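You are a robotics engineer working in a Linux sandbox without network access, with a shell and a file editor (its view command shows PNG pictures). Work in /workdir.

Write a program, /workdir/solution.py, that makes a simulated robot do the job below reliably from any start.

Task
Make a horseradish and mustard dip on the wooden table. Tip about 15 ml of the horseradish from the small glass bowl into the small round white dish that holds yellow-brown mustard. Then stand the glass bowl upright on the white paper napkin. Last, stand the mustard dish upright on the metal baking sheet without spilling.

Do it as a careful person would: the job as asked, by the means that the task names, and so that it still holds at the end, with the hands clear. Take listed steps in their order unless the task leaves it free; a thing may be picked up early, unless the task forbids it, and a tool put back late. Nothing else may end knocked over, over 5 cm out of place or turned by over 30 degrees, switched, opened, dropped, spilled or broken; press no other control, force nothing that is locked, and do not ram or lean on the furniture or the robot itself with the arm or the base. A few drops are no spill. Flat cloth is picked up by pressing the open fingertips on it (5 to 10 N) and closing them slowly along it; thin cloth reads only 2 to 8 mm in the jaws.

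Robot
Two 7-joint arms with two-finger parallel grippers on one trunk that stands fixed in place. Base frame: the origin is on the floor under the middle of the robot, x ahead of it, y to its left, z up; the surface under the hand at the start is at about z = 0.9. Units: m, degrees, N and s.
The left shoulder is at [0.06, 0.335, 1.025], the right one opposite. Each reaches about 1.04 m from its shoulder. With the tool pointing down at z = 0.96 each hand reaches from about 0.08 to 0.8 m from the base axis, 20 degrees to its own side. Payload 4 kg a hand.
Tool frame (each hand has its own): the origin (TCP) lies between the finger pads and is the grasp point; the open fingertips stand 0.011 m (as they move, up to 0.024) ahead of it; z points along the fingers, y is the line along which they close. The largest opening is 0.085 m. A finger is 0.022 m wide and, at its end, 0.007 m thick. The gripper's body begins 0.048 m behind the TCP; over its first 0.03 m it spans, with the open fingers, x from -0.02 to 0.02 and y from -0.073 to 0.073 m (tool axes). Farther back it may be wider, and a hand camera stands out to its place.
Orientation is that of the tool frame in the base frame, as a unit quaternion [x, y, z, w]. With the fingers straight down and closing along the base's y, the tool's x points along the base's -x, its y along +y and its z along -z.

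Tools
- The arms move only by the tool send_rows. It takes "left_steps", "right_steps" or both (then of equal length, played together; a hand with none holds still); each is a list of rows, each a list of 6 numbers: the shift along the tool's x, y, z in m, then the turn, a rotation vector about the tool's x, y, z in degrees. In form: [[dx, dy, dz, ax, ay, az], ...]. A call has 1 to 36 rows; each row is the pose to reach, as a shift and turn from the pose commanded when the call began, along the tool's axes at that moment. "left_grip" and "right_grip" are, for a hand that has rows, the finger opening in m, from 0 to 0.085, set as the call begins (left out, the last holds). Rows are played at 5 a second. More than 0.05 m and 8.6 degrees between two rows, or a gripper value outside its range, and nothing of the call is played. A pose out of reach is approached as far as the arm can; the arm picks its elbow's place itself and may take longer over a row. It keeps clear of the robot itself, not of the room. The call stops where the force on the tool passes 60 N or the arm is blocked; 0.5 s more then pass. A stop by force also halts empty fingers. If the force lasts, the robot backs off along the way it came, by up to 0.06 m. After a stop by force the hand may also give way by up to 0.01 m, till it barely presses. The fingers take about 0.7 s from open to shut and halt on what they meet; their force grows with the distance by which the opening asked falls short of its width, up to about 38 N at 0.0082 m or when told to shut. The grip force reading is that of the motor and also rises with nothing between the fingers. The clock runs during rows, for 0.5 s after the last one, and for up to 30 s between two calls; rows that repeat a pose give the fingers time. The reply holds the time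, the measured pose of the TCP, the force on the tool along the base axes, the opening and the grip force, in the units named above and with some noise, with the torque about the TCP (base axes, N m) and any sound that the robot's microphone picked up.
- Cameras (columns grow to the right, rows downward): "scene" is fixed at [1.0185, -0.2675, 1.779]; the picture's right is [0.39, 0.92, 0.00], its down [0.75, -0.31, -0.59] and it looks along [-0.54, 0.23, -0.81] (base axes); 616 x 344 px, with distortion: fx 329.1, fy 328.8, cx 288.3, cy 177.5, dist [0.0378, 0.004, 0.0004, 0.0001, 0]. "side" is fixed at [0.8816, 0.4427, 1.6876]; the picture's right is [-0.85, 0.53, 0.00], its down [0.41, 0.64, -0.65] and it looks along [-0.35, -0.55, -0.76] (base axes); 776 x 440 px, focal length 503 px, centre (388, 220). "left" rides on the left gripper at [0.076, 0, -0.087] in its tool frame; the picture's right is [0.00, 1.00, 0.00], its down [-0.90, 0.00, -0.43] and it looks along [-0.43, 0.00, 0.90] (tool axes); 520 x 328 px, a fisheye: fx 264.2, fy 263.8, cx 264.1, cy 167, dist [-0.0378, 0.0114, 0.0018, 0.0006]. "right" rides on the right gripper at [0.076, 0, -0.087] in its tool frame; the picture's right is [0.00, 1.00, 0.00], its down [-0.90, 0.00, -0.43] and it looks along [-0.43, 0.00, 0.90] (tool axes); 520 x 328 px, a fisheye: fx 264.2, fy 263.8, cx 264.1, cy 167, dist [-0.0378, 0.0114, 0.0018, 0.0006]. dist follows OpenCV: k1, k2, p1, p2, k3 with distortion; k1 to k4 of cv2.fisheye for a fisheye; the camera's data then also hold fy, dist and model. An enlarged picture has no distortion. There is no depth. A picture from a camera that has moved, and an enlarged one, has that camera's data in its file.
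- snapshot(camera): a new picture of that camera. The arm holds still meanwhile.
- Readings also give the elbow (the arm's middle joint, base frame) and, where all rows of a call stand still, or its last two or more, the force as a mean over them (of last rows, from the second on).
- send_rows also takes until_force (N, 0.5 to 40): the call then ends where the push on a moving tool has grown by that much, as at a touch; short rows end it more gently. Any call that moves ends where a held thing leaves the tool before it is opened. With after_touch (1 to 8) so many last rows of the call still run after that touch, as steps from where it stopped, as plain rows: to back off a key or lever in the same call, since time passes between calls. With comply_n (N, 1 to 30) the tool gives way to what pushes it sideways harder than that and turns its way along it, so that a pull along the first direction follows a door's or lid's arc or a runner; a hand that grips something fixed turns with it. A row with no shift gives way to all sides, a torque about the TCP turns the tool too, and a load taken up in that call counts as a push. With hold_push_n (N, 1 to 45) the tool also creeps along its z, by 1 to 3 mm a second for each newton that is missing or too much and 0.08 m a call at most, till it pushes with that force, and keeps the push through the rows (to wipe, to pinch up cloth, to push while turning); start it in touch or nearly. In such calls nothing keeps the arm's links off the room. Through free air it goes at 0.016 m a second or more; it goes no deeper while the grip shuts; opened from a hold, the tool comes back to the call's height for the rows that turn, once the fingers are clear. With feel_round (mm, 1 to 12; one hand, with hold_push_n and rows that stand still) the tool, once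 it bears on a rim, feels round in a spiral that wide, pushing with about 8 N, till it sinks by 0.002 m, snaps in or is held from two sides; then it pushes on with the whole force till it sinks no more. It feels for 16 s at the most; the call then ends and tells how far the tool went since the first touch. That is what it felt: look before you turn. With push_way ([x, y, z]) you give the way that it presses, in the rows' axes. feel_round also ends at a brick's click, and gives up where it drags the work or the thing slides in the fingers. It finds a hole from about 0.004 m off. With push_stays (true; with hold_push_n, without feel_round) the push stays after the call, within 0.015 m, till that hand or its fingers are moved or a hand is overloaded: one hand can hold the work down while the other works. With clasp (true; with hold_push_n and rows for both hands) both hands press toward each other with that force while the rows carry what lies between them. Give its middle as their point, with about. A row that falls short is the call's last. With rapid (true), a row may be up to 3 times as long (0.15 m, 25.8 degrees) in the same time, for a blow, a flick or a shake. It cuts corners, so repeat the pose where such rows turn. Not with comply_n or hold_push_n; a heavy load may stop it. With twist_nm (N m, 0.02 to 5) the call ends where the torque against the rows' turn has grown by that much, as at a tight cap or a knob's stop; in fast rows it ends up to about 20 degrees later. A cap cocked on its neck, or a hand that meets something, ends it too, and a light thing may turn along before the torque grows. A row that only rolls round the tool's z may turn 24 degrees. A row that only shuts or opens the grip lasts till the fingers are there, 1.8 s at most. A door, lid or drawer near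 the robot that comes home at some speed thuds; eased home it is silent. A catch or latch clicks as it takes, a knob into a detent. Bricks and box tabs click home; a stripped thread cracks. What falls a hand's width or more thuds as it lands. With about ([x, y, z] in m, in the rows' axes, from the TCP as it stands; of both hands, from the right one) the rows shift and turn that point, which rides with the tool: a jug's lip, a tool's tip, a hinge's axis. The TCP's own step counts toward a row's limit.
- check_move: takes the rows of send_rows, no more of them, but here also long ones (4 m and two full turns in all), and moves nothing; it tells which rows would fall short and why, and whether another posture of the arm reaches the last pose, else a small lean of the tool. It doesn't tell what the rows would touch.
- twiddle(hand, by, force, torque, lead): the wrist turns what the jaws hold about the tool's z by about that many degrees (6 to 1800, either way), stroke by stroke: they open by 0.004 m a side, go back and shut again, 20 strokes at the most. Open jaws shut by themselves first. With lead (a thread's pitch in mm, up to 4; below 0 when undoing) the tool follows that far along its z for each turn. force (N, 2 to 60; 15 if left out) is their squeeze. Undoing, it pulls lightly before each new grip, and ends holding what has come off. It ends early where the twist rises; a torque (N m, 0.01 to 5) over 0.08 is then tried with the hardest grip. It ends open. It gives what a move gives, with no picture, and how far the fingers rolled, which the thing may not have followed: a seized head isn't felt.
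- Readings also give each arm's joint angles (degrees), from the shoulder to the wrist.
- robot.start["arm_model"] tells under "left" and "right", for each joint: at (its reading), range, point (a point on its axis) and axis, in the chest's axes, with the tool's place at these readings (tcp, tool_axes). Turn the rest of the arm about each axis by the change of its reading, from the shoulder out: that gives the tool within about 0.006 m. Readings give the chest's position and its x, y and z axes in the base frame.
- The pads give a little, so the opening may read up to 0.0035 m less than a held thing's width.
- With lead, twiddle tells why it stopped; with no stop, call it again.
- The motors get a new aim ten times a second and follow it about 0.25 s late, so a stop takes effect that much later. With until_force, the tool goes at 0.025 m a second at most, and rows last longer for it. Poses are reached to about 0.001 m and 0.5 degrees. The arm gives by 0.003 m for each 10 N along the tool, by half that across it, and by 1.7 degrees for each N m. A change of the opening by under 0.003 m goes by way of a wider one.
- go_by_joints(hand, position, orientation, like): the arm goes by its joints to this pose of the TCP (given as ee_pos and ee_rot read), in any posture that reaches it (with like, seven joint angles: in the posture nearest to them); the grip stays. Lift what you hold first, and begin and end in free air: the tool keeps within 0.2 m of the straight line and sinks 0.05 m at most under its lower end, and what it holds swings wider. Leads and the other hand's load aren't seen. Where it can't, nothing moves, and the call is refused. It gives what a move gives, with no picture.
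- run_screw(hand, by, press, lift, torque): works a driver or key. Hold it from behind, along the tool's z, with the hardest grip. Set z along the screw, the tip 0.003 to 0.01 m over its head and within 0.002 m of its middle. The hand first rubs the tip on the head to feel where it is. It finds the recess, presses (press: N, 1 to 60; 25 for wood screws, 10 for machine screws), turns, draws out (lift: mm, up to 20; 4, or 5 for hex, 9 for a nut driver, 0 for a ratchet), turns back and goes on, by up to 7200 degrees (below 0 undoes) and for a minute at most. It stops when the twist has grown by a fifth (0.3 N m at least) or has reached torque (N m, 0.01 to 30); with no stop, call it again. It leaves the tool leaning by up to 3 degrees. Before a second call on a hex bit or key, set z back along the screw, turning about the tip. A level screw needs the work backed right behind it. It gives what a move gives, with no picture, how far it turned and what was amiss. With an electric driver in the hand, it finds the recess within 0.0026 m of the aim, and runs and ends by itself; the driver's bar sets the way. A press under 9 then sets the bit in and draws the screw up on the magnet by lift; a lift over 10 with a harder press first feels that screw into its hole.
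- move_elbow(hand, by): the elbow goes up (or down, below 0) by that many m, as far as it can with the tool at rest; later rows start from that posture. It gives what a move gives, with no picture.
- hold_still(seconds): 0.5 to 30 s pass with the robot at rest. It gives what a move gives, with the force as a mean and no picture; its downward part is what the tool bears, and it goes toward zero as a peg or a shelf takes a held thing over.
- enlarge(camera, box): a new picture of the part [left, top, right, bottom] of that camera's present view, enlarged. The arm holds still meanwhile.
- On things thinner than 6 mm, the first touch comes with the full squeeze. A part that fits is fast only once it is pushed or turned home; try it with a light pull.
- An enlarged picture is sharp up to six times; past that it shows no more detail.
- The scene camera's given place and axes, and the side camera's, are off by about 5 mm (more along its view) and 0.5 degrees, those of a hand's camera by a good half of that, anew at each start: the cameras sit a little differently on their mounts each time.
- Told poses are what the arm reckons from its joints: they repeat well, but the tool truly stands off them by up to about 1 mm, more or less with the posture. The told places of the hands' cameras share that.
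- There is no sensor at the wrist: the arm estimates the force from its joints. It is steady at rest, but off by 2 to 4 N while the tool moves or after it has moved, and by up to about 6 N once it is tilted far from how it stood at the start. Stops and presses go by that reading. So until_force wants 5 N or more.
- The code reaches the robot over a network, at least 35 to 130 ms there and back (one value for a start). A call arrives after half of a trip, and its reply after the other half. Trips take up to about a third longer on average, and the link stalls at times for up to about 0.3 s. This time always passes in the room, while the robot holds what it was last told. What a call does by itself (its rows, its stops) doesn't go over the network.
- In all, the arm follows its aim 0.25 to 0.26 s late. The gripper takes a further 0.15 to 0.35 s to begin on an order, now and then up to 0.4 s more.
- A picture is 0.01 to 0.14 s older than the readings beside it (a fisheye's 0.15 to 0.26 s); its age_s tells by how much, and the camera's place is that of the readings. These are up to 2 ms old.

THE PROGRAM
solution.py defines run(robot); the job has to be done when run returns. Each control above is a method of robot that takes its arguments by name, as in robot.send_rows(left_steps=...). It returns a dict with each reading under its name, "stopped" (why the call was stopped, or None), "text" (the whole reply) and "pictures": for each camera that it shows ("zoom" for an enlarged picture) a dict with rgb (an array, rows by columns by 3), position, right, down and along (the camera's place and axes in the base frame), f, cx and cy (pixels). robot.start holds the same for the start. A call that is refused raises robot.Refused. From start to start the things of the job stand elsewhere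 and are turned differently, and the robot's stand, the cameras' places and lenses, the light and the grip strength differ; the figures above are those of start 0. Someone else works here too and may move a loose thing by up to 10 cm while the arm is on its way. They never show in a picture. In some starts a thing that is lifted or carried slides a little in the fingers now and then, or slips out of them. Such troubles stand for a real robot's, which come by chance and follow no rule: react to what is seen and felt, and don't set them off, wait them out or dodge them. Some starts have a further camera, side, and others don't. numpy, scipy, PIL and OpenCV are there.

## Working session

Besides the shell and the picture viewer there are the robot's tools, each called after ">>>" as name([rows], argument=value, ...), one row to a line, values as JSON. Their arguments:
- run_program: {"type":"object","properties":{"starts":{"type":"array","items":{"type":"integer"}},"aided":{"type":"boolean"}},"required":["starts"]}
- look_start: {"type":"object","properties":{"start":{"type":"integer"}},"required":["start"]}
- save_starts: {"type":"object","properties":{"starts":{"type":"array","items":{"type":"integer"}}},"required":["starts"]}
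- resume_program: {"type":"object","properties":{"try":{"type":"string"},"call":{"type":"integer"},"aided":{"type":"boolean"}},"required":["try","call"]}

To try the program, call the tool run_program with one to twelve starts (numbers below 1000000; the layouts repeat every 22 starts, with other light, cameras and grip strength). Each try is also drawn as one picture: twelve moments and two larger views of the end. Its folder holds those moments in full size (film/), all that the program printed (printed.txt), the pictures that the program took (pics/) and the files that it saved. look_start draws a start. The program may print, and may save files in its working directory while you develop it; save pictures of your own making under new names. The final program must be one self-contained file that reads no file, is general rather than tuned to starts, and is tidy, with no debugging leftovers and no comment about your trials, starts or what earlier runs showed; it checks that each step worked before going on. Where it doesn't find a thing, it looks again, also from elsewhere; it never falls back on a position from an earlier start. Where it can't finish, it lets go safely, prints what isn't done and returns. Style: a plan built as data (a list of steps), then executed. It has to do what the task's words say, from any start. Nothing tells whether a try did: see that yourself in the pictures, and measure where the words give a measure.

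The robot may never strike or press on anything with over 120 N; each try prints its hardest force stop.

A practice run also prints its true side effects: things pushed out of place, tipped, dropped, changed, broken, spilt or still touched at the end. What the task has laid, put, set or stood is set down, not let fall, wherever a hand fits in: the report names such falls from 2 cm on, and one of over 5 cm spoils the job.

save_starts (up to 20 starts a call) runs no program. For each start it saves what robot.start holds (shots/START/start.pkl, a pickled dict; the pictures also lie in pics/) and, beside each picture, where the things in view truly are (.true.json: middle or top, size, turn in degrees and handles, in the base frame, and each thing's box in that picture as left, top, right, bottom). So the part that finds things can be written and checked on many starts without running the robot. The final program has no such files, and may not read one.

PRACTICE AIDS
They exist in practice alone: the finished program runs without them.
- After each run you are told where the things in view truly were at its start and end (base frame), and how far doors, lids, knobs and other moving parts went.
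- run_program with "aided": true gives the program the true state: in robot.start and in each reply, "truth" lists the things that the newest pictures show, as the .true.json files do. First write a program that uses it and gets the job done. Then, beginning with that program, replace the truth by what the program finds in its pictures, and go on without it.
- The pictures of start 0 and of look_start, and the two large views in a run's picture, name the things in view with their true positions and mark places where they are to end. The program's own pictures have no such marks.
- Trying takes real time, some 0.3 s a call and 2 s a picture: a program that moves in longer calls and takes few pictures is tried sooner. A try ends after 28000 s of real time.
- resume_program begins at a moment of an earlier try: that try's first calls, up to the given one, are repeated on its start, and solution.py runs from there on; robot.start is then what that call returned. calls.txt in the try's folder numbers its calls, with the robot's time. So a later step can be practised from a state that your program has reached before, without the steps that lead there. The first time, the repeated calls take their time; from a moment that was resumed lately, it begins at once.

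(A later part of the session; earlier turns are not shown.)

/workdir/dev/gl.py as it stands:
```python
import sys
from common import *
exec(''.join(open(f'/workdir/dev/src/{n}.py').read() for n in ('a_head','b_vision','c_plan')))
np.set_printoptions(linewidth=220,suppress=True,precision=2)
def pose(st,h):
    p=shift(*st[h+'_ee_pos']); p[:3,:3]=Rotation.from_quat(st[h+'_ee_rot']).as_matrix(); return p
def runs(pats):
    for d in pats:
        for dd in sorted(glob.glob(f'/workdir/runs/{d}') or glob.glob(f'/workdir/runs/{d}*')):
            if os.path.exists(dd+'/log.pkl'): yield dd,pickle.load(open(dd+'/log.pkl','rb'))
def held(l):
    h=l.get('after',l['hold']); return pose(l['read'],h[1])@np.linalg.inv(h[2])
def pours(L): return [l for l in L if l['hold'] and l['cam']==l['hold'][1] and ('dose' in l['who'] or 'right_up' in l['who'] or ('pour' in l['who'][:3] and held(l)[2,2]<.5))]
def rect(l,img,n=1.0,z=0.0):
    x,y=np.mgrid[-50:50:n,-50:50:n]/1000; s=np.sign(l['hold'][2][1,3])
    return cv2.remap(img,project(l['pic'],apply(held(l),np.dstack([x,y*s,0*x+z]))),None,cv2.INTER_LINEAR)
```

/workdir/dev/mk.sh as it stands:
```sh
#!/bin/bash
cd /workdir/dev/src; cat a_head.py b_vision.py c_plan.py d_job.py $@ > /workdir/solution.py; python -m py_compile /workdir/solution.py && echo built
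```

>>> run_program(starts=[312,313,314,315,316,317,318,319,320,321,322,323])

```text
start 312: the program ran to its end; ended at 191 s after 134 calls; force stops 0; side effects: none; picture: runs/091_start312/film.png
truly, at the start (base frame, m): small glass bowl middle [0.373, 0.072, 0.923], turned 94.0 degrees; mustard dish middle [0.715, 0.097, 0.915], turned -17.0 degrees; paper napkin middle [0.658, 0.268, 0.901], its own corners [[0.569, 0.3, 0.9], [0.65, 0.174, 0.9], [0.65, 0.174, 0.901], [0.569, 0.3, 0.901]], 54% lying open; baking sheet top [0.555, -0.163, 0.904], turned 1.0 degrees; baking sheet middle [0.555, -0.163, 0.909], turned 1.0 degrees; teaspoon middle [0.562, -0.198, 0.911], turned -89.0 degrees; spoon middle [0.667, -0.114, 0.952], turned -88.0 degrees
truly, at the end (base frame, m): small glass bowl middle [0.661, 0.27, 0.924], turned 150.0 degrees; mustard dish middle [0.465, -0.137, 0.919], turned 51.0 degrees; paper napkin middle [0.658, 0.268, 0.901], its own corners [[0.569, 0.3, 0.9], [0.65, 0.174, 0.9], [0.65, 0.174, 0.901], [0.569, 0.3, 0.901]], 54% lying open; baking sheet top [0.557, -0.162, 0.904], turned 1.0 degrees; rectangular dish middle [0.723, 0.552, 0.934], turned -90.0 degrees

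start 313: the program ran to its end; ended at 177 s after 116 calls; force stops 0; side effects: none; picture: runs/091_start313/film.png
truly, at the start (base frame, m): small glass bowl middle [0.453, 0.092, 0.923], turned 161.0 degrees; mustard dish middle [0.609, 0.086, 0.915], turned -68.0 degrees; paper napkin middle [0.658, 0.268, 0.901], its own corners [[0.569, 0.3, 0.9], [0.65, 0.174, 0.9], [0.65, 0.174, 0.901], [0.569, 0.3, 0.901]], 54% lying open; baking sheet top [0.555, -0.282, 0.904], turned 1.0 degrees; baking sheet middle [0.555, -0.282, 0.909], turned 1.0 degrees; teaspoon middle [0.562, -0.317, 0.911], turned -89.0 degrees; spoon middle [0.667, -0.234, 0.95], turned -88.0 degrees
truly, at the end (base frame, m): small glass bowl middle [0.658, 0.272, 0.924], turned 173.0 degrees; mustard dish middle [0.466, -0.28, 0.919], turned -26.0 degrees; paper napkin middle [0.658, 0.268, 0.901], its own corners [[0.569, 0.3, 0.9], [0.65, 0.174, 0.9], [0.65, 0.174, 0.901], [0.569, 0.3, 0.901]], 54% lying open; baking sheet top [0.556, -0.282, 0.904], turned 1.0 degrees; teaspoon middle [0.563, -0.317, 0.911], turned -89.0 degrees; baking sheet middle [0.556, -0.282, 0.909], turned 1.0 degrees; rectangular dish middle [0.723, 0.552, 0.934], turned -90.0 degrees

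start 314: the program ran to its end; ended at 186 s after 117 calls; force stops 0; side effects: none; picture: runs/091_start314/film.png
truly, at the start (base frame, m): small glass bowl middle [0.336, -0.013, 0.923], turned -50.0 degrees; mustard dish middle [0.442, 0.181, 0.915], turned 115.0 degrees; paper napkin middle [0.608, 0.218, 0.901], its own corners [[0.519, 0.25, 0.9], [0.6, 0.124, 0.9], [0.6, 0.124, 0.901], [0.519, 0.25, 0.901]], 54% lying open; baking sheet top [0.505, -0.292, 0.904], turned 1.0 degrees; baking sheet middle [0.505, -0.292, 0.909], turned 1.0 degrees; spoon middle [0.617, -0.243, 0.951], turned -88.0 degrees; teaspoon middle [0.512, -0.327, 0.911], turned -89.0 degrees
truly, at the end (base frame, m): small glass bowl middle [0.613, 0.217, 0.924], turned -1.0 degrees; mustard dish middle [0.411, -0.271, 0.919], turned 77.0 degrees; paper napkin middle [0.608, 0.218, 0.901], its own corners [[0.519, 0.25, 0.9], [0.6, 0.124, 0.9], [0.6, 0.124, 0.901], [0.519, 0.25, 0.901]], 54% lying open; baking sheet top [0.506, -0.292, 0.904], turned 1.0 degrees; teaspoon middle [0.513, -0.327, 0.911], turned -89.0 degrees; baking sheet middle [0.506, -0.292, 0.909], turned 1.0 degrees; small ramekin middle [0.595, 0.725, 0.923], turned -90.0 degrees; rectangular dish middle [0.673, 0.502, 0.934], turned -90.0 degrees; tongs middle [0.355, 0.855, 0.915], turned -90.0 degrees; fork middle [0.64, 0.645, 0.911], turned -4.0 degrees; spoon middle [0.623, -0.241, 0.955], turned -88.0 degrees; whisk middle [0.43, 0.85, 0.927], turned -90.0 degrees

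start 315: the program ran to its end; ended at 176 s after 114 calls; force stops 0; side effects: none; picture: runs/091_start315/film.png
truly, at the start (base frame, m): small glass bowl middle [0.425, 0.336, 0.923], turned -105.0 degrees; mustard dish middle [0.482, 0.005, 0.915], turned 12.0 degrees; paper napkin middle [0.658, 0.218, 0.901], its own corners [[0.569, 0.25, 0.9], [0.65, 0.124, 0.9], [0.65, 0.124, 0.901], [0.569, 0.25, 0.901]], 54% lying open; baking sheet top [0.555, -0.208, 0.904], turned 1.0 degrees; baking sheet middle [0.555, -0.208, 0.909], turned 1.0 degrees; teaspoon middle [0.562, -0.243, 0.911], turned -89.0 degrees; spoon middle [0.667, -0.159, 0.953], turned -88.0 degrees
truly, at the end (base frame, m): small glass bowl middle [0.649, 0.207, 0.924], turned -143.0 degrees; mustard dish middle [0.471, -0.2, 0.919], turned -36.0 degrees; paper napkin middle [0.658, 0.218, 0.901], its own corners [[0.569, 0.25, 0.9], [0.65, 0.124, 0.9], [0.65, 0.124, 0.901], [0.569, 0.25, 0.901]], 54% lying open; baking sheet top [0.558, -0.207, 0.904], turned 1.0 degrees; tongs middle [0.405, 0.855, 0.915], turned -90.0 degrees; teaspoon middle [0.565, -0.242, 0.911], turned -88.0 degrees; small ramekin middle [0.645, 0.725, 0.923], turned -90.0 degrees; whisk middle [0.48, 0.85, 0.927], turned -90.0 degrees; rectangular dish middle [0.722, 0.503, 0.934], turned -90.0 degrees

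start 316: the program ran to its end; ended at 190 s after 130 calls; force stops 0; side effects: none; picture: runs/091_start316/film.png
truly, at the start (base frame, m): small glass bowl middle [0.462, -0.074, 0.923], turned -96.0 degrees; mustard dish middle [0.659, 0.063, 0.915], turned -29.0 degrees; paper napkin middle [0.708, 0.218, 0.901], its own corners [[0.619, 0.25, 0.9], [0.7, 0.124, 0.9], [0.7, 0.124, 0.901], [0.619, 0.25, 0.901]], 54% lying open; baking sheet top [0.605, -0.276, 0.904], turned 1.0 degrees; baking sheet middle [0.605, -0.276, 0.909], turned 1.0 degrees; teaspoon middle [0.612, -0.311, 0.911], turned -89.0 degrees; spoon middle [0.717, -0.227, 0.952], turned -88.0 degrees
truly, at the end (base frame, m): small glass bowl middle [0.713, 0.215, 0.924], turned -71.0 degrees; mustard dish middle [0.525, -0.252, 0.919], turned -32.0 degrees; paper napkin middle [0.708, 0.218, 0.901], its own corners [[0.619, 0.25, 0.9], [0.7, 0.124, 0.9], [0.7, 0.124, 0.901], [0.619, 0.25, 0.901]], 54% lying open; baking sheet top [0.607, -0.275, 0.904], turned 1.0 degrees; teaspoon middle [0.615, -0.31, 0.911], turned -88.0 degrees; tongs middle [0.455, 0.855, 0.915], turned -90.0 degrees; baking sheet middle [0.607, -0.275, 0.909], turned 1.0 degrees

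start 317: the program ran to its end; ended at 270 s after 155 calls; force stops 0; side effects: none; picture: runs/091_start317/film.png
truly, at the start (base frame, m): small glass bowl middle [0.533, 0.273, 0.923], turned 81.0 degrees; mustard dish middle [0.629, 0.053, 0.915], turned 11.0 degrees; paper napkin middle [0.708, 0.218, 0.901], its own corners [[0.619, 0.25, 0.9], [0.7, 0.124, 0.9], [0.7, 0.124, 0.901], [0.619, 0.25, 0.901]], 54% lying open; baking sheet top [0.52, -0.177, 0.904], turned 1.0 degrees; baking sheet middle [0.52, -0.177, 0.909], turned 1.0 degrees; teaspoon middle [0.526, -0.212, 0.911], turned -89.0 degrees; spoon middle [0.628, -0.128, 0.953], turned -88.0 degrees
truly, at the end (base frame, m): small glass bowl middle [0.714, 0.227, 0.924], turned 57.0 degrees; mustard dish middle [0.427, -0.147, 0.919], turned 52.0 degrees; paper napkin middle [0.708, 0.218, 0.901], its own corners [[0.619, 0.25, 0.9], [0.7, 0.124, 0.9], [0.7, 0.124, 0.901], [0.619, 0.25, 0.901]], 54% lying open; baking sheet top [0.521, -0.177, 0.904], turned 1.0 degrees; tongs middle [0.455, 0.855, 0.915], turned -90.0 degrees; teaspoon middle [0.528, -0.211, 0.911], turned -89.0 degrees
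tip about 15 ml of horseradish into the mustard dish: the bowl has slid in the fingers
tip about 15 ml of horseradish into the mustard dish: the bowl has slid in the fingers

start 318: the program ran to its end; ended at 193 s after 124 calls; force stops 0; side effects: none; picture: runs/091_start318/film.png
truly, at the start (base frame, m): small glass bowl middle [0.528, 0.147, 0.923], turned -134.0 degrees; mustard dish middle [0.403, 0.072, 0.915], turned 173.0 degrees; paper napkin middle [0.708, 0.218, 0.901], its own corners [[0.619, 0.25, 0.9], [0.7, 0.124, 0.9], [0.7, 0.124, 0.901], [0.619, 0.25, 0.901]], 54% lying open; baking sheet top [0.531, -0.178, 0.904], turned 1.0 degrees; baking sheet middle [0.531, -0.178, 0.909], turned 1.0 degrees; teaspoon middle [0.537, -0.213, 0.911], turned -89.0 degrees; spoon middle [0.638, -0.129, 0.952], turned -88.0 degrees
truly, at the end (base frame, m): small glass bowl middle [0.709, 0.223, 0.924], turned -150.0 degrees; mustard dish middle [0.445, -0.172, 0.919], turned 137.0 degrees; paper napkin middle [0.708, 0.218, 0.901], its own corners [[0.619, 0.25, 0.9], [0.7, 0.124, 0.9], [0.7, 0.124, 0.901], [0.619, 0.25, 0.901]], 54% lying open; baking sheet top [0.534, -0.177, 0.904], turned 1.0 degrees; tongs middle [0.455, 0.855, 0.915], turned -90.0 degrees; teaspoon middle [0.541, -0.211, 0.911], turned -88.0 degrees

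start 319: the program ran to its end; ended at 242 s after 151 calls; force stops 0; side effects: none; picture: runs/091_start319/film.png
truly, at the start (base frame, m): small glass bowl middle [0.524, 0.427, 0.923], turned -147.0 degrees; mustard dish middle [0.552, 0.27, 0.915], turned 106.0 degrees; paper napkin middle [0.708, 0.218, 0.901], its own corners [[0.619, 0.25, 0.9], [0.7, 0.124, 0.9], [0.7, 0.124, 0.901], [0.619, 0.25, 0.901]], 54% lying open; baking sheet top [0.54, -0.178, 0.904], turned 1.0 degrees; spoon middle [0.648, -0.129, 0.952], turned -88.0 degrees; baking sheet middle [0.54, -0.178, 0.909], turned 1.0 degrees; teaspoon middle [0.547, -0.213, 0.911], turned -89.0 degrees
truly, at the end (base frame, m): small glass bowl middle [0.714, 0.221, 0.924], turned -147.0 degrees; mustard dish middle [0.449, -0.152, 0.919], turned 36.0 degrees; paper napkin middle [0.708, 0.218, 0.901], its own corners [[0.619, 0.25, 0.9], [0.7, 0.124, 0.9], [0.7, 0.124, 0.901], [0.619, 0.25, 0.901]], 54% lying open; baking sheet top [0.544, -0.176, 0.904], turned 1.0 degrees; tongs middle [0.455, 0.855, 0.915], turned -90.0 degrees; teaspoon middle [0.552, -0.211, 0.911], turned -88.0 degrees
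tip about 15 ml of horseradish into the mustard dish: the bowl has slid in the fingers

start 320: the program ran to its end; ended at 319 s after 214 calls; force stops 0; side effects: none; picture: runs/091_start320/film.png
truly, at the start (base frame, m): small glass bowl middle [0.577, -0.1, 0.923], turned 168.0 degrees; mustard dish middle [0.764, -0.013, 0.915], turned 172.0 degrees; paper napkin middle [0.708, 0.168, 0.901], its own corners [[0.619, 0.2, 0.9], [0.7, 0.074, 0.9], [0.7, 0.074, 0.901], [0.619, 0.2, 0.901]], 54% lying open; baking sheet top [0.605, -0.332, 0.904], turned 1.0 degrees; baking sheet middle [0.605, -0.332, 0.909], turned 1.0 degrees; teaspoon middle [0.612, -0.367, 0.911], turned -89.0 degrees; spoon middle [0.717, -0.283, 0.953], turned -88.0 degrees
truly, at the end (base frame, m): small glass bowl middle [0.708, 0.167, 0.924], turned -135.0 degrees; mustard dish middle [0.555, -0.279, 0.919], turned 153.0 degrees; paper napkin middle [0.708, 0.168, 0.901], its own corners [[0.619, 0.2, 0.9], [0.7, 0.074, 0.9], [0.7, 0.074, 0.901], [0.619, 0.2, 0.901]], 54% lying open; baking sheet top [0.608, -0.331, 0.904], turned 1.0 degrees; tongs middle [0.455, 0.805, 0.915], turned -90.0 degrees; teaspoon middle [0.616, -0.366, 0.911], turned -88.0 degrees; baking sheet middle [0.608, -0.331, 0.909], turned 1.0 degrees; whisk middle [0.53, 0.8, 0.927], turned -90.0 degrees
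tip about 15 ml of horseradish into the mustard dish: the bowl has slid in the fingers
tip about 15 ml of horseradish into the mustard dish: the bowl slipped out of the fingers

start 321: the program ran to its end; ended at 214 s after 150 calls; force stops 0; side effects: none; picture: runs/091_start321/film.png
truly, at the start (base frame, m): small glass bowl middle [0.5, 0.442, 0.923], turned -132.0 degrees; mustard dish middle [0.668, 0.072, 0.915], turned 175.0 degrees; paper napkin middle [0.708, 0.268, 0.901], its own corners [[0.619, 0.3, 0.9], [0.7, 0.174, 0.9], [0.7, 0.174, 0.901], [0.619, 0.3, 0.901]], 54% lying open; baking sheet top [0.537, -0.128, 0.904], turned 1.0 degrees; baking sheet middle [0.537, -0.128, 0.909], turned 1.0 degrees; teaspoon middle [0.543, -0.163, 0.911], turned -89.0 degrees; spoon middle [0.644, -0.079, 0.951], turned -88.0 degrees
truly, at the end (base frame, m): small glass bowl middle [0.698, 0.274, 0.924], turned 179.0 degrees; mustard dish middle [0.448, -0.123, 0.919], turned -141.0 degrees; paper napkin middle [0.708, 0.268, 0.901], its own corners [[0.619, 0.3, 0.9], [0.7, 0.174, 0.9], [0.7, 0.174, 0.901], [0.619, 0.3, 0.901]], 54% lying open; baking sheet top [0.539, -0.127, 0.904], turned 1.0 degrees

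start 322: the program ran to its end; ended at 200 s after 131 calls; force stops 0; side effects: none; picture: runs/091_start322/film.png
truly, at the start (base frame, m): small glass bowl middle [0.457, 0.034, 0.923], turned 1.0 degrees; mustard dish middle [0.708, -0.073, 0.915], turned -17.0 degrees; paper napkin middle [0.708, 0.168, 0.901], its own corners [[0.619, 0.2, 0.9], [0.7, 0.074, 0.9], [0.7, 0.074, 0.901], [0.619, 0.2, 0.901]], 54% lying open; baking sheet top [0.605, -0.358, 0.904], turned 1.0 degrees; baking sheet middle [0.605, -0.358, 0.909], turned 1.0 degrees; teaspoon middle [0.612, -0.393, 0.911], turned -89.0 degrees; spoon middle [0.717, -0.31, 0.951], turned -88.0 degrees
truly, at the end (base frame, m): small glass bowl middle [0.704, 0.171, 0.924], turned -83.0 degrees; mustard dish middle [0.537, -0.405, 0.919], turned -43.0 degrees; paper napkin middle [0.708, 0.168, 0.901], its own corners [[0.619, 0.2, 0.9], [0.7, 0.074, 0.9], [0.7, 0.074, 0.901], [0.619, 0.2, 0.901]], 54% lying open; baking sheet top [0.606, -0.358, 0.904], turned 1.0 degrees; teaspoon middle [0.613, -0.393, 0.911], turned -89.0 degrees; tongs middle [0.455, 0.805, 0.915], turned -90.0 degrees; baking sheet middle [0.606, -0.358, 0.909], turned 1.0 degrees; whisk middle [0.53, 0.8, 0.927], turned -90.0 degrees; small ramekin middle [0.695, 0.675, 0.923], turned -90.0 degrees

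start 323: the program ran to its end; ended at 204 s after 122 calls; force stops 0; side effects: none; picture: runs/091_start323/film.png
truly, at the start (base frame, m): small glass bowl middle [0.534, 0.341, 0.923], turned -22.0 degrees; mustard dish middle [0.492, 0.079, 0.915], turned 32.0 degrees; paper napkin middle [0.708, 0.168, 0.901], its own corners [[0.619, 0.2, 0.9], [0.7, 0.074, 0.9], [0.7, 0.074, 0.901], [0.619, 0.2, 0.901]], 54% lying open; baking sheet top [0.519, -0.229, 0.904], turned 0.0 degrees; baking sheet middle [0.519, -0.229, 0.909], turned 0.0 degrees; spoon middle [0.611, -0.182, 0.95], turned -88.0 degrees; teaspoon middle [0.525, -0.264, 0.911], turned -90.0 degrees
truly, at the end (base frame, m): small glass bowl middle [0.714, 0.163, 0.924], turned -44.0 degrees; mustard dish middle [0.43, -0.197, 0.919], turned 41.0 degrees; paper napkin middle [0.708, 0.168, 0.901], its own corners [[0.619, 0.2, 0.9], [0.7, 0.074, 0.9], [0.7, 0.074, 0.901], [0.619, 0.2, 0.901]], 54% lying open; baking sheet top [0.522, -0.228, 0.904], turned 1.0 degrees; tongs middle [0.455, 0.805, 0.915], turned -90.0 degrees; teaspoon middle [0.528, -0.263, 0.911], turned -89.0 degrees; whisk middle [0.53, 0.8, 0.927], turned -90.0 degrees; baking sheet middle [0.522, -0.228, 0.909], turned 1.0 degrees; small ramekin middle [0.695, 0.675, 0.923], turned -90.0 degrees
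```

```bash
cd /workdir; cp solution.py dev/clean_091.py; cd dev; python fin.py 091; cp ../view/sheet.png ../view/fin091.png; python fin.py 088; cp ../view/sheet.png ../view/fin088.png; cat ends.py; cat src/x_empty.py; for d in ../runs/091*; do echo $d $(grep -n hold_still $d/calls.txt | head -3 | tr '\n' ' ' | cut -c1-200); done
```

```text
import cv2,glob,numpy as np,sys,os
ims=[]
for d in sorted(glob.glob('/workdir/runs/*')):
    b=os.path.basename(d)
    if not int(sys.argv[1])<=int(b[:3])<=int(sys.argv[2]) or not os.path.exists(d+'/end.png'): continue
    c=cv2.imread(d+'/end.png')[90:290,90:430].copy(); c=cv2.resize(c,None,fx=.75,fy=.75)
    cv2.putText(c,b,(2,12),0,.45,(0,255,0),1); ims.append(c)
while len(ims)%4: ims.append(ims[0]*0)
cv2.imwrite('/workdir/view/sheet.png',np.vstack([np.hstack(ims[i:i+4]) for i in range(0,len(ims),4)]))

# empties the held bowl beside the dish by one quick turn-over
def run(robot):
    r = robot.start
    hand = min(HANDS, key=lambda h: r[h + '_width'])
    def tool():
        p = shift(*r[hand + '_ee_pos']); p[:3, :3] = Rotation.from_quat(r[hand + '_ee_rot']).as_matrix(); return p
    g = min(GRASPS['bowl'], key=lambda g: abs((tool() @ np.linalg.inv(g))[2, 1]))
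    B = tool() @ np.linalg.inv(g); best = []
    for last, up, ways in ((96, .16, (-30, 0, -60, 30, 60)), (90, .10, (-30, 0, 60, 100, 140, -100, -140, 180)), (75, .08, (-30, 0, 60, 100, 140, -100, -140, 180))):
      for a in ways:
        for yaw in (0, -30, 30, -60, 60):
            P = shift(*(turn('z', a)[:3, :3] @ [0, .14, up] + B[:3, 3])) @ turn('z', yaw) @ shift(*-B[:3, 3]) @ B
            path = np.array([shift(z=.07) @ B, P] + [P @ turn('y', -t) for t in (25, 50, last)]) @ g
            if 'fall short' not in robot.check_move(**{hand + '_steps': rows_of(tool(), path)})['text']: best = path; break
        if len(best): break
      if len(best): break
    if not len(best): print('no way'); return
    r = robot.send_rows(**{hand + '_steps': rows_of(tool(), resample(np.r_[[tool()], best[:2]], .02, 4))})
    r = robot.send_rows(**{hand + '_steps': rows_of(tool(), resample(np.r_[[tool()], best[2:]], .04, 8))})
    r = robot.hold_still(seconds=10)
    cv2.imwrite('end.png', robot.snapshot(camera=hand)['pictures'][hand]['rgb'][..., ::-1])
    print('tilt', round(np.degrees(np.arccos((tool() @ np.linalg.inv(g))[2, 2]))), 'width', r[hand + '_width'])
../runs/091_start312 84:84 109.8 s hold_still 87:87 117.0 s hold_still 90:90 124.2 s hold_still
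../runs/091_start313 68:68 98.7 s hold_still 71:71 104.9 s hold_still 74:74 111.0 s hold_still
../runs/091_start314 68:68 102.1 s hold_still 71:71 108.3 s hold_still 74:74 114.6 s hold_still
../runs/091_start315 68:68 103.3 s hold_still 71:71 109.8 s hold_still 74:74 116.3 s hold_still
../runs/091_start316 82:82 110.8 s hold_still 85:85 117.3 s hold_still 88:88 123.9 s hold_still
../runs/091_start317 103:103 176.7 s hold_still 106:106 183.2 s hold_still 109:109 189.7 s hold_still
../runs/091_start318 74:74 106.3 s hold_still 77:77 112.5 s hold_still 80:80 118.7 s hold_still
../runs/091_start319 100:100 152.2 s hold_still 103:103 158.6 s hold_still 106:106 165.2 s hold_still
../runs/091_start320 167:167 229.8 s hold_still 170:170 238.2 s hold_still 173:173 246.6 s hold_still
../runs/091_start321 100:100 127.7 s hold_still 103:103 135.2 s hold_still 106:106 142.6 s hold_still
../runs/091_start322 84:84 113.1 s hold_still 87:87 119.6 s hold_still 90:90 126.2 s hold_still
../runs/091_start323 70:70 112.9 s hold_still 73:73 119.2 s hold_still 76:76 125.6 s hold_still
```

View /workdir/view/fin091.png

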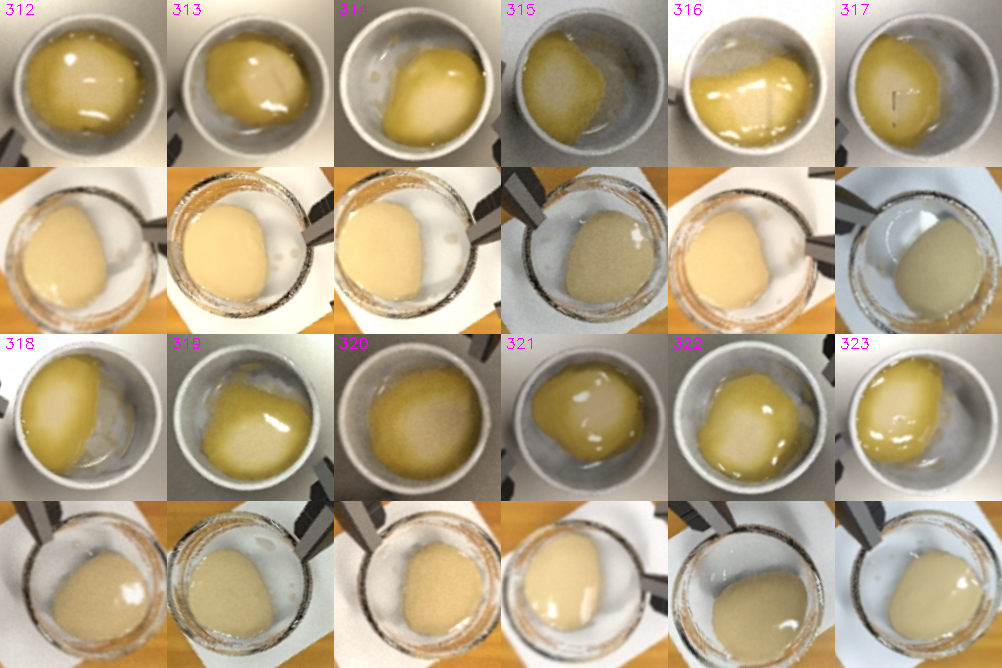

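View /workdir/runs/091_start320/film.png

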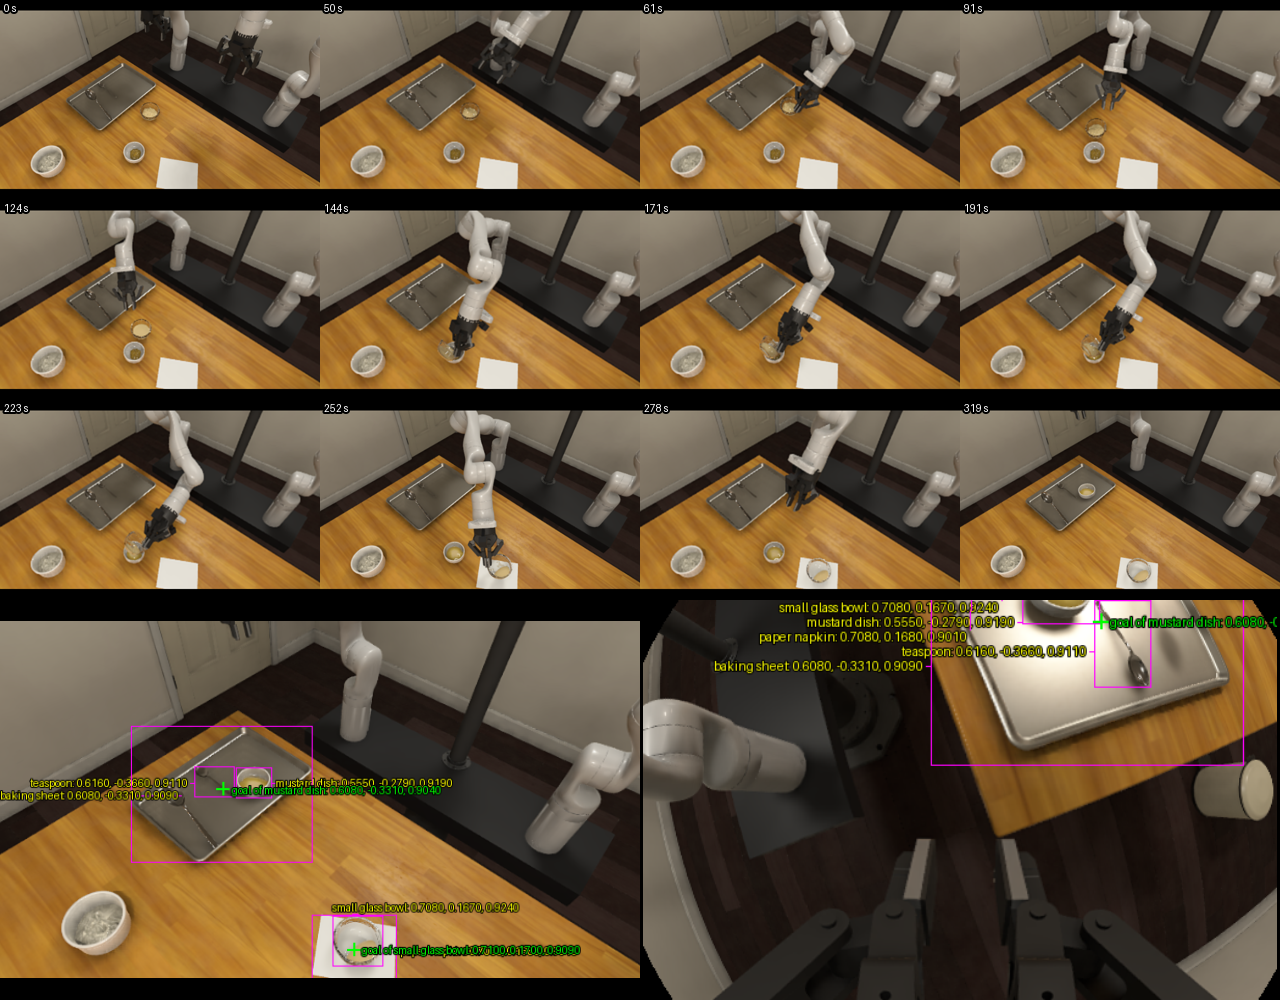

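```bash
cd /workdir; dev/mk.sh x_empty.py
```

```text
built
```

>>> resume_program(try="091_start313", call=68)

```text
start 313: the program ran to its end; ended at 116 s after 5 calls; force stops 0; side effects: horseradish bowl tipped; spilled 17 ml or g; horseradish bowl is still touched; something was spilt; picture: runs/092_start313/film.png
truly, at the start (base frame, m): small glass bowl middle [0.453, 0.092, 0.923], turned 161.0 degrees; mustard dish middle [0.609, 0.086, 0.915], turned -68.0 degrees; paper napkin middle [0.658, 0.268, 0.901], its own corners [[0.569, 0.3, 0.9], [0.65, 0.174, 0.9], [0.65, 0.174, 0.901], [0.569, 0.3, 0.901]], 54% lying open; baking sheet top [0.555, -0.282, 0.904], turned 1.0 degrees; baking sheet middle [0.555, -0.282, 0.909], turned 1.0 degrees; teaspoon middle [0.562, -0.317, 0.911], turned -89.0 degrees; spoon middle [0.667, -0.234, 0.95], turned -88.0 degrees
truly, at the end (base frame, m): small glass bowl middle [0.692, 0.229, 1.169], turned 158.0 degrees; mustard dish middle [0.609, 0.086, 0.915], turned -68.0 degrees; paper napkin middle [0.658, 0.268, 0.901], its own corners [[0.569, 0.3, 0.9], [0.65, 0.174, 0.9], [0.65, 0.174, 0.901], [0.569, 0.3, 0.901]], 54% lying open; baking sheet top [0.556, -0.282, 0.904], turned 1.0 degrees; teaspoon middle [0.562, -0.317, 0.911], turned -89.0 degrees; baking sheet middle [0.556, -0.282, 0.909], turned 1.0 degrees; rectangular dish middle [0.723, 0.552, 0.934], turned -90.0 degrees
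tilt 168 width 0.0064
```

>>> resume_program(try="091_start314", call=68)

```text
start 314: the program ran to its end; ended at 119 s after 5 calls; force stops 0; side effects: horseradish bowl tipped; spilled 31 ml or g; horseradish bowl is still touched; something was spilt; picture: runs/093_start314/film.png
truly, at the start (base frame, m): small glass bowl middle [0.336, -0.013, 0.923], turned -50.0 degrees; mustard dish middle [0.442, 0.181, 0.915], turned 115.0 degrees; paper napkin middle [0.608, 0.218, 0.901], its own corners [[0.519, 0.25, 0.9], [0.6, 0.124, 0.9], [0.6, 0.124, 0.901], [0.519, 0.25, 0.901]], 54% lying open; baking sheet top [0.505, -0.292, 0.904], turned 1.0 degrees; baking sheet middle [0.505, -0.292, 0.909], turned 1.0 degrees; spoon middle [0.617, -0.243, 0.951], turned -88.0 degrees; teaspoon middle [0.512, -0.327, 0.911], turned -89.0 degrees
truly, at the end (base frame, m): small glass bowl middle [0.523, 0.324, 1.167], turned -29.0 degrees; mustard dish middle [0.442, 0.181, 0.915], turned 115.0 degrees; paper napkin middle [0.608, 0.218, 0.901], its own corners [[0.519, 0.25, 0.9], [0.6, 0.124, 0.9], [0.6, 0.124, 0.901], [0.519, 0.25, 0.901]], 54% lying open; baking sheet top [0.506, -0.292, 0.904], turned 1.0 degrees; rectangular dish middle [0.673, 0.502, 0.934], turned -90.0 degrees; teaspoon middle [0.512, -0.327, 0.911], turned -89.0 degrees; baking sheet middle [0.506, -0.292, 0.909], turned 1.0 degrees; spoon middle [0.621, -0.241, 0.955], turned -88.0 degrees; fork middle [0.64, 0.645, 0.911], turned -4.0 degrees
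tilt 168 width 0.0061
```

>>> resume_program(try="091_start315", call=68)

```text
start 315: the program ran to its end; ended at 121 s after 7 calls; force stops 0; side effects: horseradish bowl tipped; spilled 32 ml or g; horseradish bowl is still touched; something was spilt; picture: runs/094_start315/film.png
truly, at the start (base frame, m): small glass bowl middle [0.425, 0.336, 0.923], turned -105.0 degrees; mustard dish middle [0.482, 0.005, 0.915], turned 12.0 degrees; paper napkin middle [0.658, 0.218, 0.901], its own corners [[0.569, 0.25, 0.9], [0.65, 0.124, 0.9], [0.65, 0.124, 0.901], [0.569, 0.25, 0.901]], 54% lying open; baking sheet top [0.555, -0.208, 0.904], turned 1.0 degrees; baking sheet middle [0.555, -0.208, 0.909], turned 1.0 degrees; teaspoon middle [0.562, -0.243, 0.911], turned -89.0 degrees; spoon middle [0.667, -0.159, 0.953], turned -88.0 degrees
truly, at the end (base frame, m): small glass bowl middle [0.57, 0.117, 1.171], turned -156.0 degrees; mustard dish middle [0.482, 0.005, 0.915], turned 12.0 degrees; paper napkin middle [0.658, 0.218, 0.901], its own corners [[0.569, 0.25, 0.9], [0.65, 0.124, 0.9], [0.65, 0.124, 0.901], [0.569, 0.25, 0.901]], 54% lying open; baking sheet top [0.556, -0.208, 0.904], turned 1.0 degrees; spoon middle [0.671, -0.157, 0.955], turned -88.0 degrees; tongs middle [0.405, 0.855, 0.915], turned -90.0 degrees; small ramekin middle [0.645, 0.725, 0.923], turned -90.0 degrees; baking sheet middle [0.556, -0.208, 0.909], turned 1.0 degrees; whisk middle [0.48, 0.85, 0.927], turned -90.0 degrees; rectangular dish middle [0.722, 0.503, 0.934], turned -90.0 degrees
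tilt 169 width 0.0059
```

>>> resume_program(try="091_start323", call=70)

```text
start 323: the program ran to its end; ended at 130 s after 5 calls; force stops 0; side effects: horseradish bowl tipped; spilled 27 ml or g; horseradish bowl is still touched; something was spilt; picture: runs/095_start323/film.png
truly, at the start (base frame, m): small glass bowl middle [0.534, 0.341, 0.923], turned -22.0 degrees; mustard dish middle [0.492, 0.079, 0.915], turned 32.0 degrees; paper napkin middle [0.708, 0.168, 0.901], its own corners [[0.619, 0.2, 0.9], [0.7, 0.074, 0.9], [0.7, 0.074, 0.901], [0.619, 0.2, 0.901]], 54% lying open; baking sheet top [0.519, -0.229, 0.904], turned 0.0 degrees; baking sheet middle [0.519, -0.229, 0.909], turned 0.0 degrees; spoon middle [0.611, -0.182, 0.95], turned -88.0 degrees; teaspoon middle [0.525, -0.264, 0.911], turned -90.0 degrees
truly, at the end (base frame, m): small glass bowl middle [0.547, 0.176, 1.169], turned -16.0 degrees; mustard dish middle [0.492, 0.079, 0.915], turned 32.0 degrees; paper napkin middle [0.708, 0.168, 0.901], its own corners [[0.619, 0.2, 0.9], [0.7, 0.074, 0.9], [0.7, 0.074, 0.901], [0.619, 0.2, 0.901]], 54% lying open; baking sheet top [0.519, -0.229, 0.904], turned 0.0 degrees; teaspoon middle [0.525, -0.264, 0.911], turned -90.0 degrees; rectangular dish middle [0.773, 0.452, 0.934], turned -90.0 degrees; baking sheet middle [0.519, -0.229, 0.909], turned 0.0 degrees; spoon middle [0.611, -0.182, 0.95], turned -88.0 degrees
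tilt 156 width 0.0065
```

```bash
cd /workdir; ls runs | tail -5; python dev/ends.py 92 99
```

```text
091_start323
092_start313
093_start314
094_start315
095_start323
```

View /workdir/view/sheet.png

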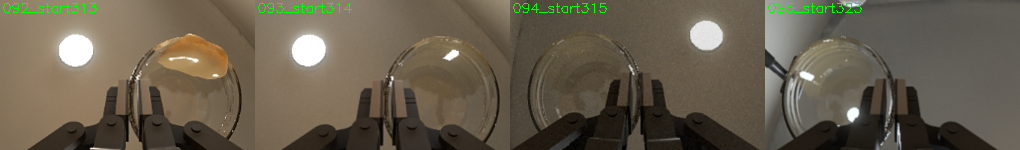

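```bash
cd /workdir; dev/mk.sh; cmp solution.py dev/clean_091.py && echo same; cat dev/src/x_dev.py dev/src/x_table.py dev/src/x_low.py; cat dev/lv.py; cat dev/dv.py | head -60
```

```text
built
same

# ================= development harness
import pickle, time, traceback, inspect
_LOG = []
_F = open('dev.txt', 'w'); _print = print
def print(*a, file=None):
    _print(*a, file=_F, flush=True)
    if a and isinstance(a[0], str) and not a[0].startswith(' '): _print(*a)
_NM = {'bowl': 'small glass bowl', 'dish': 'mustard dish', 'napkin': 'paper napkin', 'sheet': 'baking sheet', 'spoon': 'spoon'}
_TRUE = {}; _SP = []
np.set_printoptions(precision=4, suppress=True, linewidth=200)
def _truth(rep):
    t = rep.get('truth')
    if isinstance(t, dict): t = t.get('things', t)
    out = {}
    for x in t or []:
        for k, v in _NM.items():
            if x['name'] == v and 'centre' in x: out[k] = x
    _TRUE.update(out)
    return out
def _look(self, camera, masked=None):
    rep = self.robot.snapshot(camera=camera); t = _truth(rep)
    if 'spoon' in t and (not _SP or np.linalg.norm(np.subtract(t['spoon']['centre'], _SP[-1])) > .003): _SP.append(t['spoon']['centre']); print('   spoon t%.0f' % self.readings['time_s'], _SP[-1])
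    who = [f.function for f in inspect.stack(0)[1:5]]
    _LOG.append(dict(cam=camera, pic=rep['pictures'][camera], truth=t, read={k: v for k, v in self.readings.items() if k not in ('pictures', 'truth', 'text', 'arm_model')}, hold=tuple(self.hold) if self.hold else None, who=who,
                     places={k: tuple(v) for k, v in self.places.items()}, poured=self.poured))
    return self.view(camera, rep['pictures'][camera], masked)
Job.look = _look
_check_hold = Job.check_hold
def _ch(self):
    before = self.held_pose(); g0 = self.hold.grasp; v = _check_hold(self); x = _LOG[-1]['truth'].get(self.hold.name); P = self.held_pose(); _LOG[-1]['after'] = tuple(self.hold)
    d = np.linalg.inv(before) @ P; mid = [[0, 0, -VESSELS[self.hold.name].height / 2]]
    s = '   [%d] hold t%.0f w%.4f dish %.2f change %s %.0f deg, tilt %.0f' % (len(_LOG) - 1, self.readings['time_s'], self.readings[self.hold.hand + '_width'], _M[0], (1000 * (apply(d, mid)[0] - mid[0])).round(), np.degrees(Rotation.from_matrix(d[:3, :3]).magnitude()), np.degrees(np.arccos(min(1, P[2, 2]))))
    if x: s += ' true %s  true-believed %s' % (x['tilt'], (1000 * P[:3, :3].T @ (np.array(x['centre']) - apply(P, mid)[0])).round())
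    print(s); return v
Job.check_hold = _ch
def _err(name, s):
    if s is None: return 'None'
    return 'xy %s yaw %.0f score %.2f' % (s.xy, s.yaw, s.score) + (' err %s' % (1000 * (s.xy - _TRUE[name]['centre'][:2])).round() if name in _TRUE else '')
def _wrap(fn, show):
    old = getattr(Job, fn)
    def new(self, *a, **k):
        t = time.process_time(); r = old(self, *a, **k); print('  t%.0f %s' % (self.readings['time_s'], fn), show(self, r, *a), '(%.1fs)' % (time.process_time() - t)); return r
    setattr(Job, fn, new)
_wrap('sight', lambda s, r, n, v, *a: n + ' x%d ' % len(v) + _err(n, r))
_wrap('measure', lambda s, r, n, v, *a: n + ' ' + _err(n, r))
_wrap('rank', lambda s, r, *a: 'cost %s n %d' % (_COST[-len(a[0]):], len(r)))
_wrap('travel', lambda s, r, *a: '%s side %d %s' % (r.hand, np.sign(r.grasp[1, 3]), s.readings[r.hand + '_joint angles']))
def _co(s, r, *a):
    q = np.degrees(s.arms[r.hand].follow(r.posture[None], r.path[None, :CARRY_KEYS])[0][0, -1])
    return '%s joints %s off %s' % (r.way and (round(r.way.yaw), r.way.swing), s.readings[r.hand + '_joint angles'], (s.readings[r.hand + '_joint angles'] - q).round())
_wrap('carry_on', _co)
_wrap('sight_rim', lambda s, r, n, *a: n + ' ' + _err(n, r))
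_wrap('set_down', lambda s, r, *a: '')
_COST = []; _M = [0]
_ranked = ranked
def ranked(*a, **k):
    r = _ranked(*a, **k); _COST.append(round(float(min(c for c, _ in r)), 2)); return r
_fit_standing = fit_standing
def fit_standing(v, V, xy, reach, floor=0.0):
    r = _fit_standing(v, V, xy, reach, floor)
    if reach < 0.01: _M[0] = r.score
    return r
_send = Job.send
def _send2(self, hand, path, *a, **k):
    r = _send(self, hand, path, *a, **k)
    if 'until_force' in k: print('   guarded', r, 'dz %.4f' % (self.tool(hand)[2, 3] - path[-1][2, 3]), self.readings[hand + '_ft_force'])
    q = self.joints(hand); L = self.arms[hand].limits; m = np.degrees(np.minimum(q - L[:, 0], L[:, 1] - q))
    if m.min() < 8: print('   near limit', self.readings[hand + '_joint angles'])
    return r
Job.send = _send2
_read = Gauge.read
def _rd(self, *a):
    b = self.mouth; r = _read(self, *a); c = np.zeros(1) if b is None else self.mouth - b
    _LOG[-1]['ml'] = r; _LOG[-1]['outline'] = self.outline
    print('   gauge %.1f area %.0f stir %.0f by_tilt %.1f' % (r, (self.outline ** 2).sum() / 2 * np.radians(4), 100 * ramp(np.abs(c - np.median(c)), .15, .35).mean(), self.by_tilt)); return r
Gauge.read = _rd
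_run = run
def run(robot):
    _truth(robot.start)
    cm = robot.check_move
    def check(**k):
        r = cm(**k)
        if 'short' in r['text']: print('   check:', r['text'][:250])
        return r
    try: robot.check_move = check
    except Exception: pass
    try: _run(robot)
    except Exception: traceback.print_exc(file=_F); print('CRASH ' + traceback.format_exc()[-250:])
    pickle.dump(_LOG, open('log.pkl', 'wb'))

# pour onto bare table
_survey = Job.survey
def _sv(self):
    _survey(self)
    real = self.places['dish'].xy
    room = ndimage.distance_transform_edt(ndimage.median_filter(self.bare, 3) & (distance_to(real) > .055) & (distance_to(self.places['bowl'].xy) > .055)) * CELL
    xy = GRID[np.unravel_index(np.where((room > 0.075)&(GRID[...,0]>.38)&(GRID[...,0]<.7), distance_to(real), 1.0).argmin(), room.shape)]
    self.bare[distance_to(real) < .05] = False
    self.places['dish'] = Sighting(xy, 0., 1.); print('fake dish', xy)
_measure = Job.measure
Job.measure = lambda self, name, *a: self.places['dish'] if name == 'dish' else _measure(self, name, *a)
_fs = fit_standing
def fit_standing(v, V, xy, reach, floor=0.0):
    return Sighting(xy, 0., 1.) if V is VESSELS['dish'] else _fs(v, V, xy, reach, floor)
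def _end(self):
    self.carry_on('napkin'); self.check_hold(); self.set_down(0.001); self.look(sorted(self.away)[0])
PLAN[:] = [Step('survey', _sv, ()), PLAN[1], Step('end', _end, ())]
LAST = Step('none', lambda s: None, ())

# table pour from the height that the lip has over the mustard
VESSELS['dish'] = VESSELS['dish']._replace(height=0.019)
_read2 = Gauge.read; _G = []
def _rd2(self, *a):
    r = _read2(self, *a); _G.append((a[-2], round(self.by_outline), round(self.by_tilt), round(r, 1))); return r
Gauge.read = _rd2
PLAN[:] = PLAN[:2]
LAST = Step('none', lambda s: _print('first', min(g[0] for g in _G if g[2] > 0), 'end', *_G[-1]), ())
# lv.py RUN '[log indices]' ncols width
from gl import *
(dd,L),=runs([sys.argv[1]]); W=int(sys.argv[4]) if len(sys.argv)>4 else 440; ims=[]
for i in eval(sys.argv[2]):
    l=L[i]; im=l['pic']['rgb']; im=cv2.resize(im,(W,int(W*im.shape[0]/im.shape[1])),interpolation=cv2.INTER_AREA).copy()
    cv2.putText(im,f"{i} {l['cam']} {l['who'][0]}/{l['who'][1]}",(4,14),0,.45,(255,0,255),1); ims.append(im)
save('sheet.png',grid(ims,int(sys.argv[3])))
from gl import *
rows=[]
idx=eval(sys.argv[1])
for dd,L in runs(sys.argv[2:]):
    P=pours(L)
    for i in idx:
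        l=P[min(i,len(P)-1)]; c=np.array(l['truth'].get('dish',{}).get('centre',[*l['places']['dish'][0],.915])); u,v=project(l['pic'],c).round().astype(int)
        im=cv2.getRectSubPix(l['pic']['rgb'],(110,90),(float(u),float(v))); im=cv2.resize(im,None,fx=1.5,fy=1.5,interpolation=cv2.INTER_CUBIC)
        cv2.putText(im,f"{dd[-2:]} {i} t{l['truth'].get('bowl',{}).get('tilt')}",(3,12),0,.4,(255,0,255),1); rows.append(im)
save('sheet.png',grid(rows,len(idx)))
```

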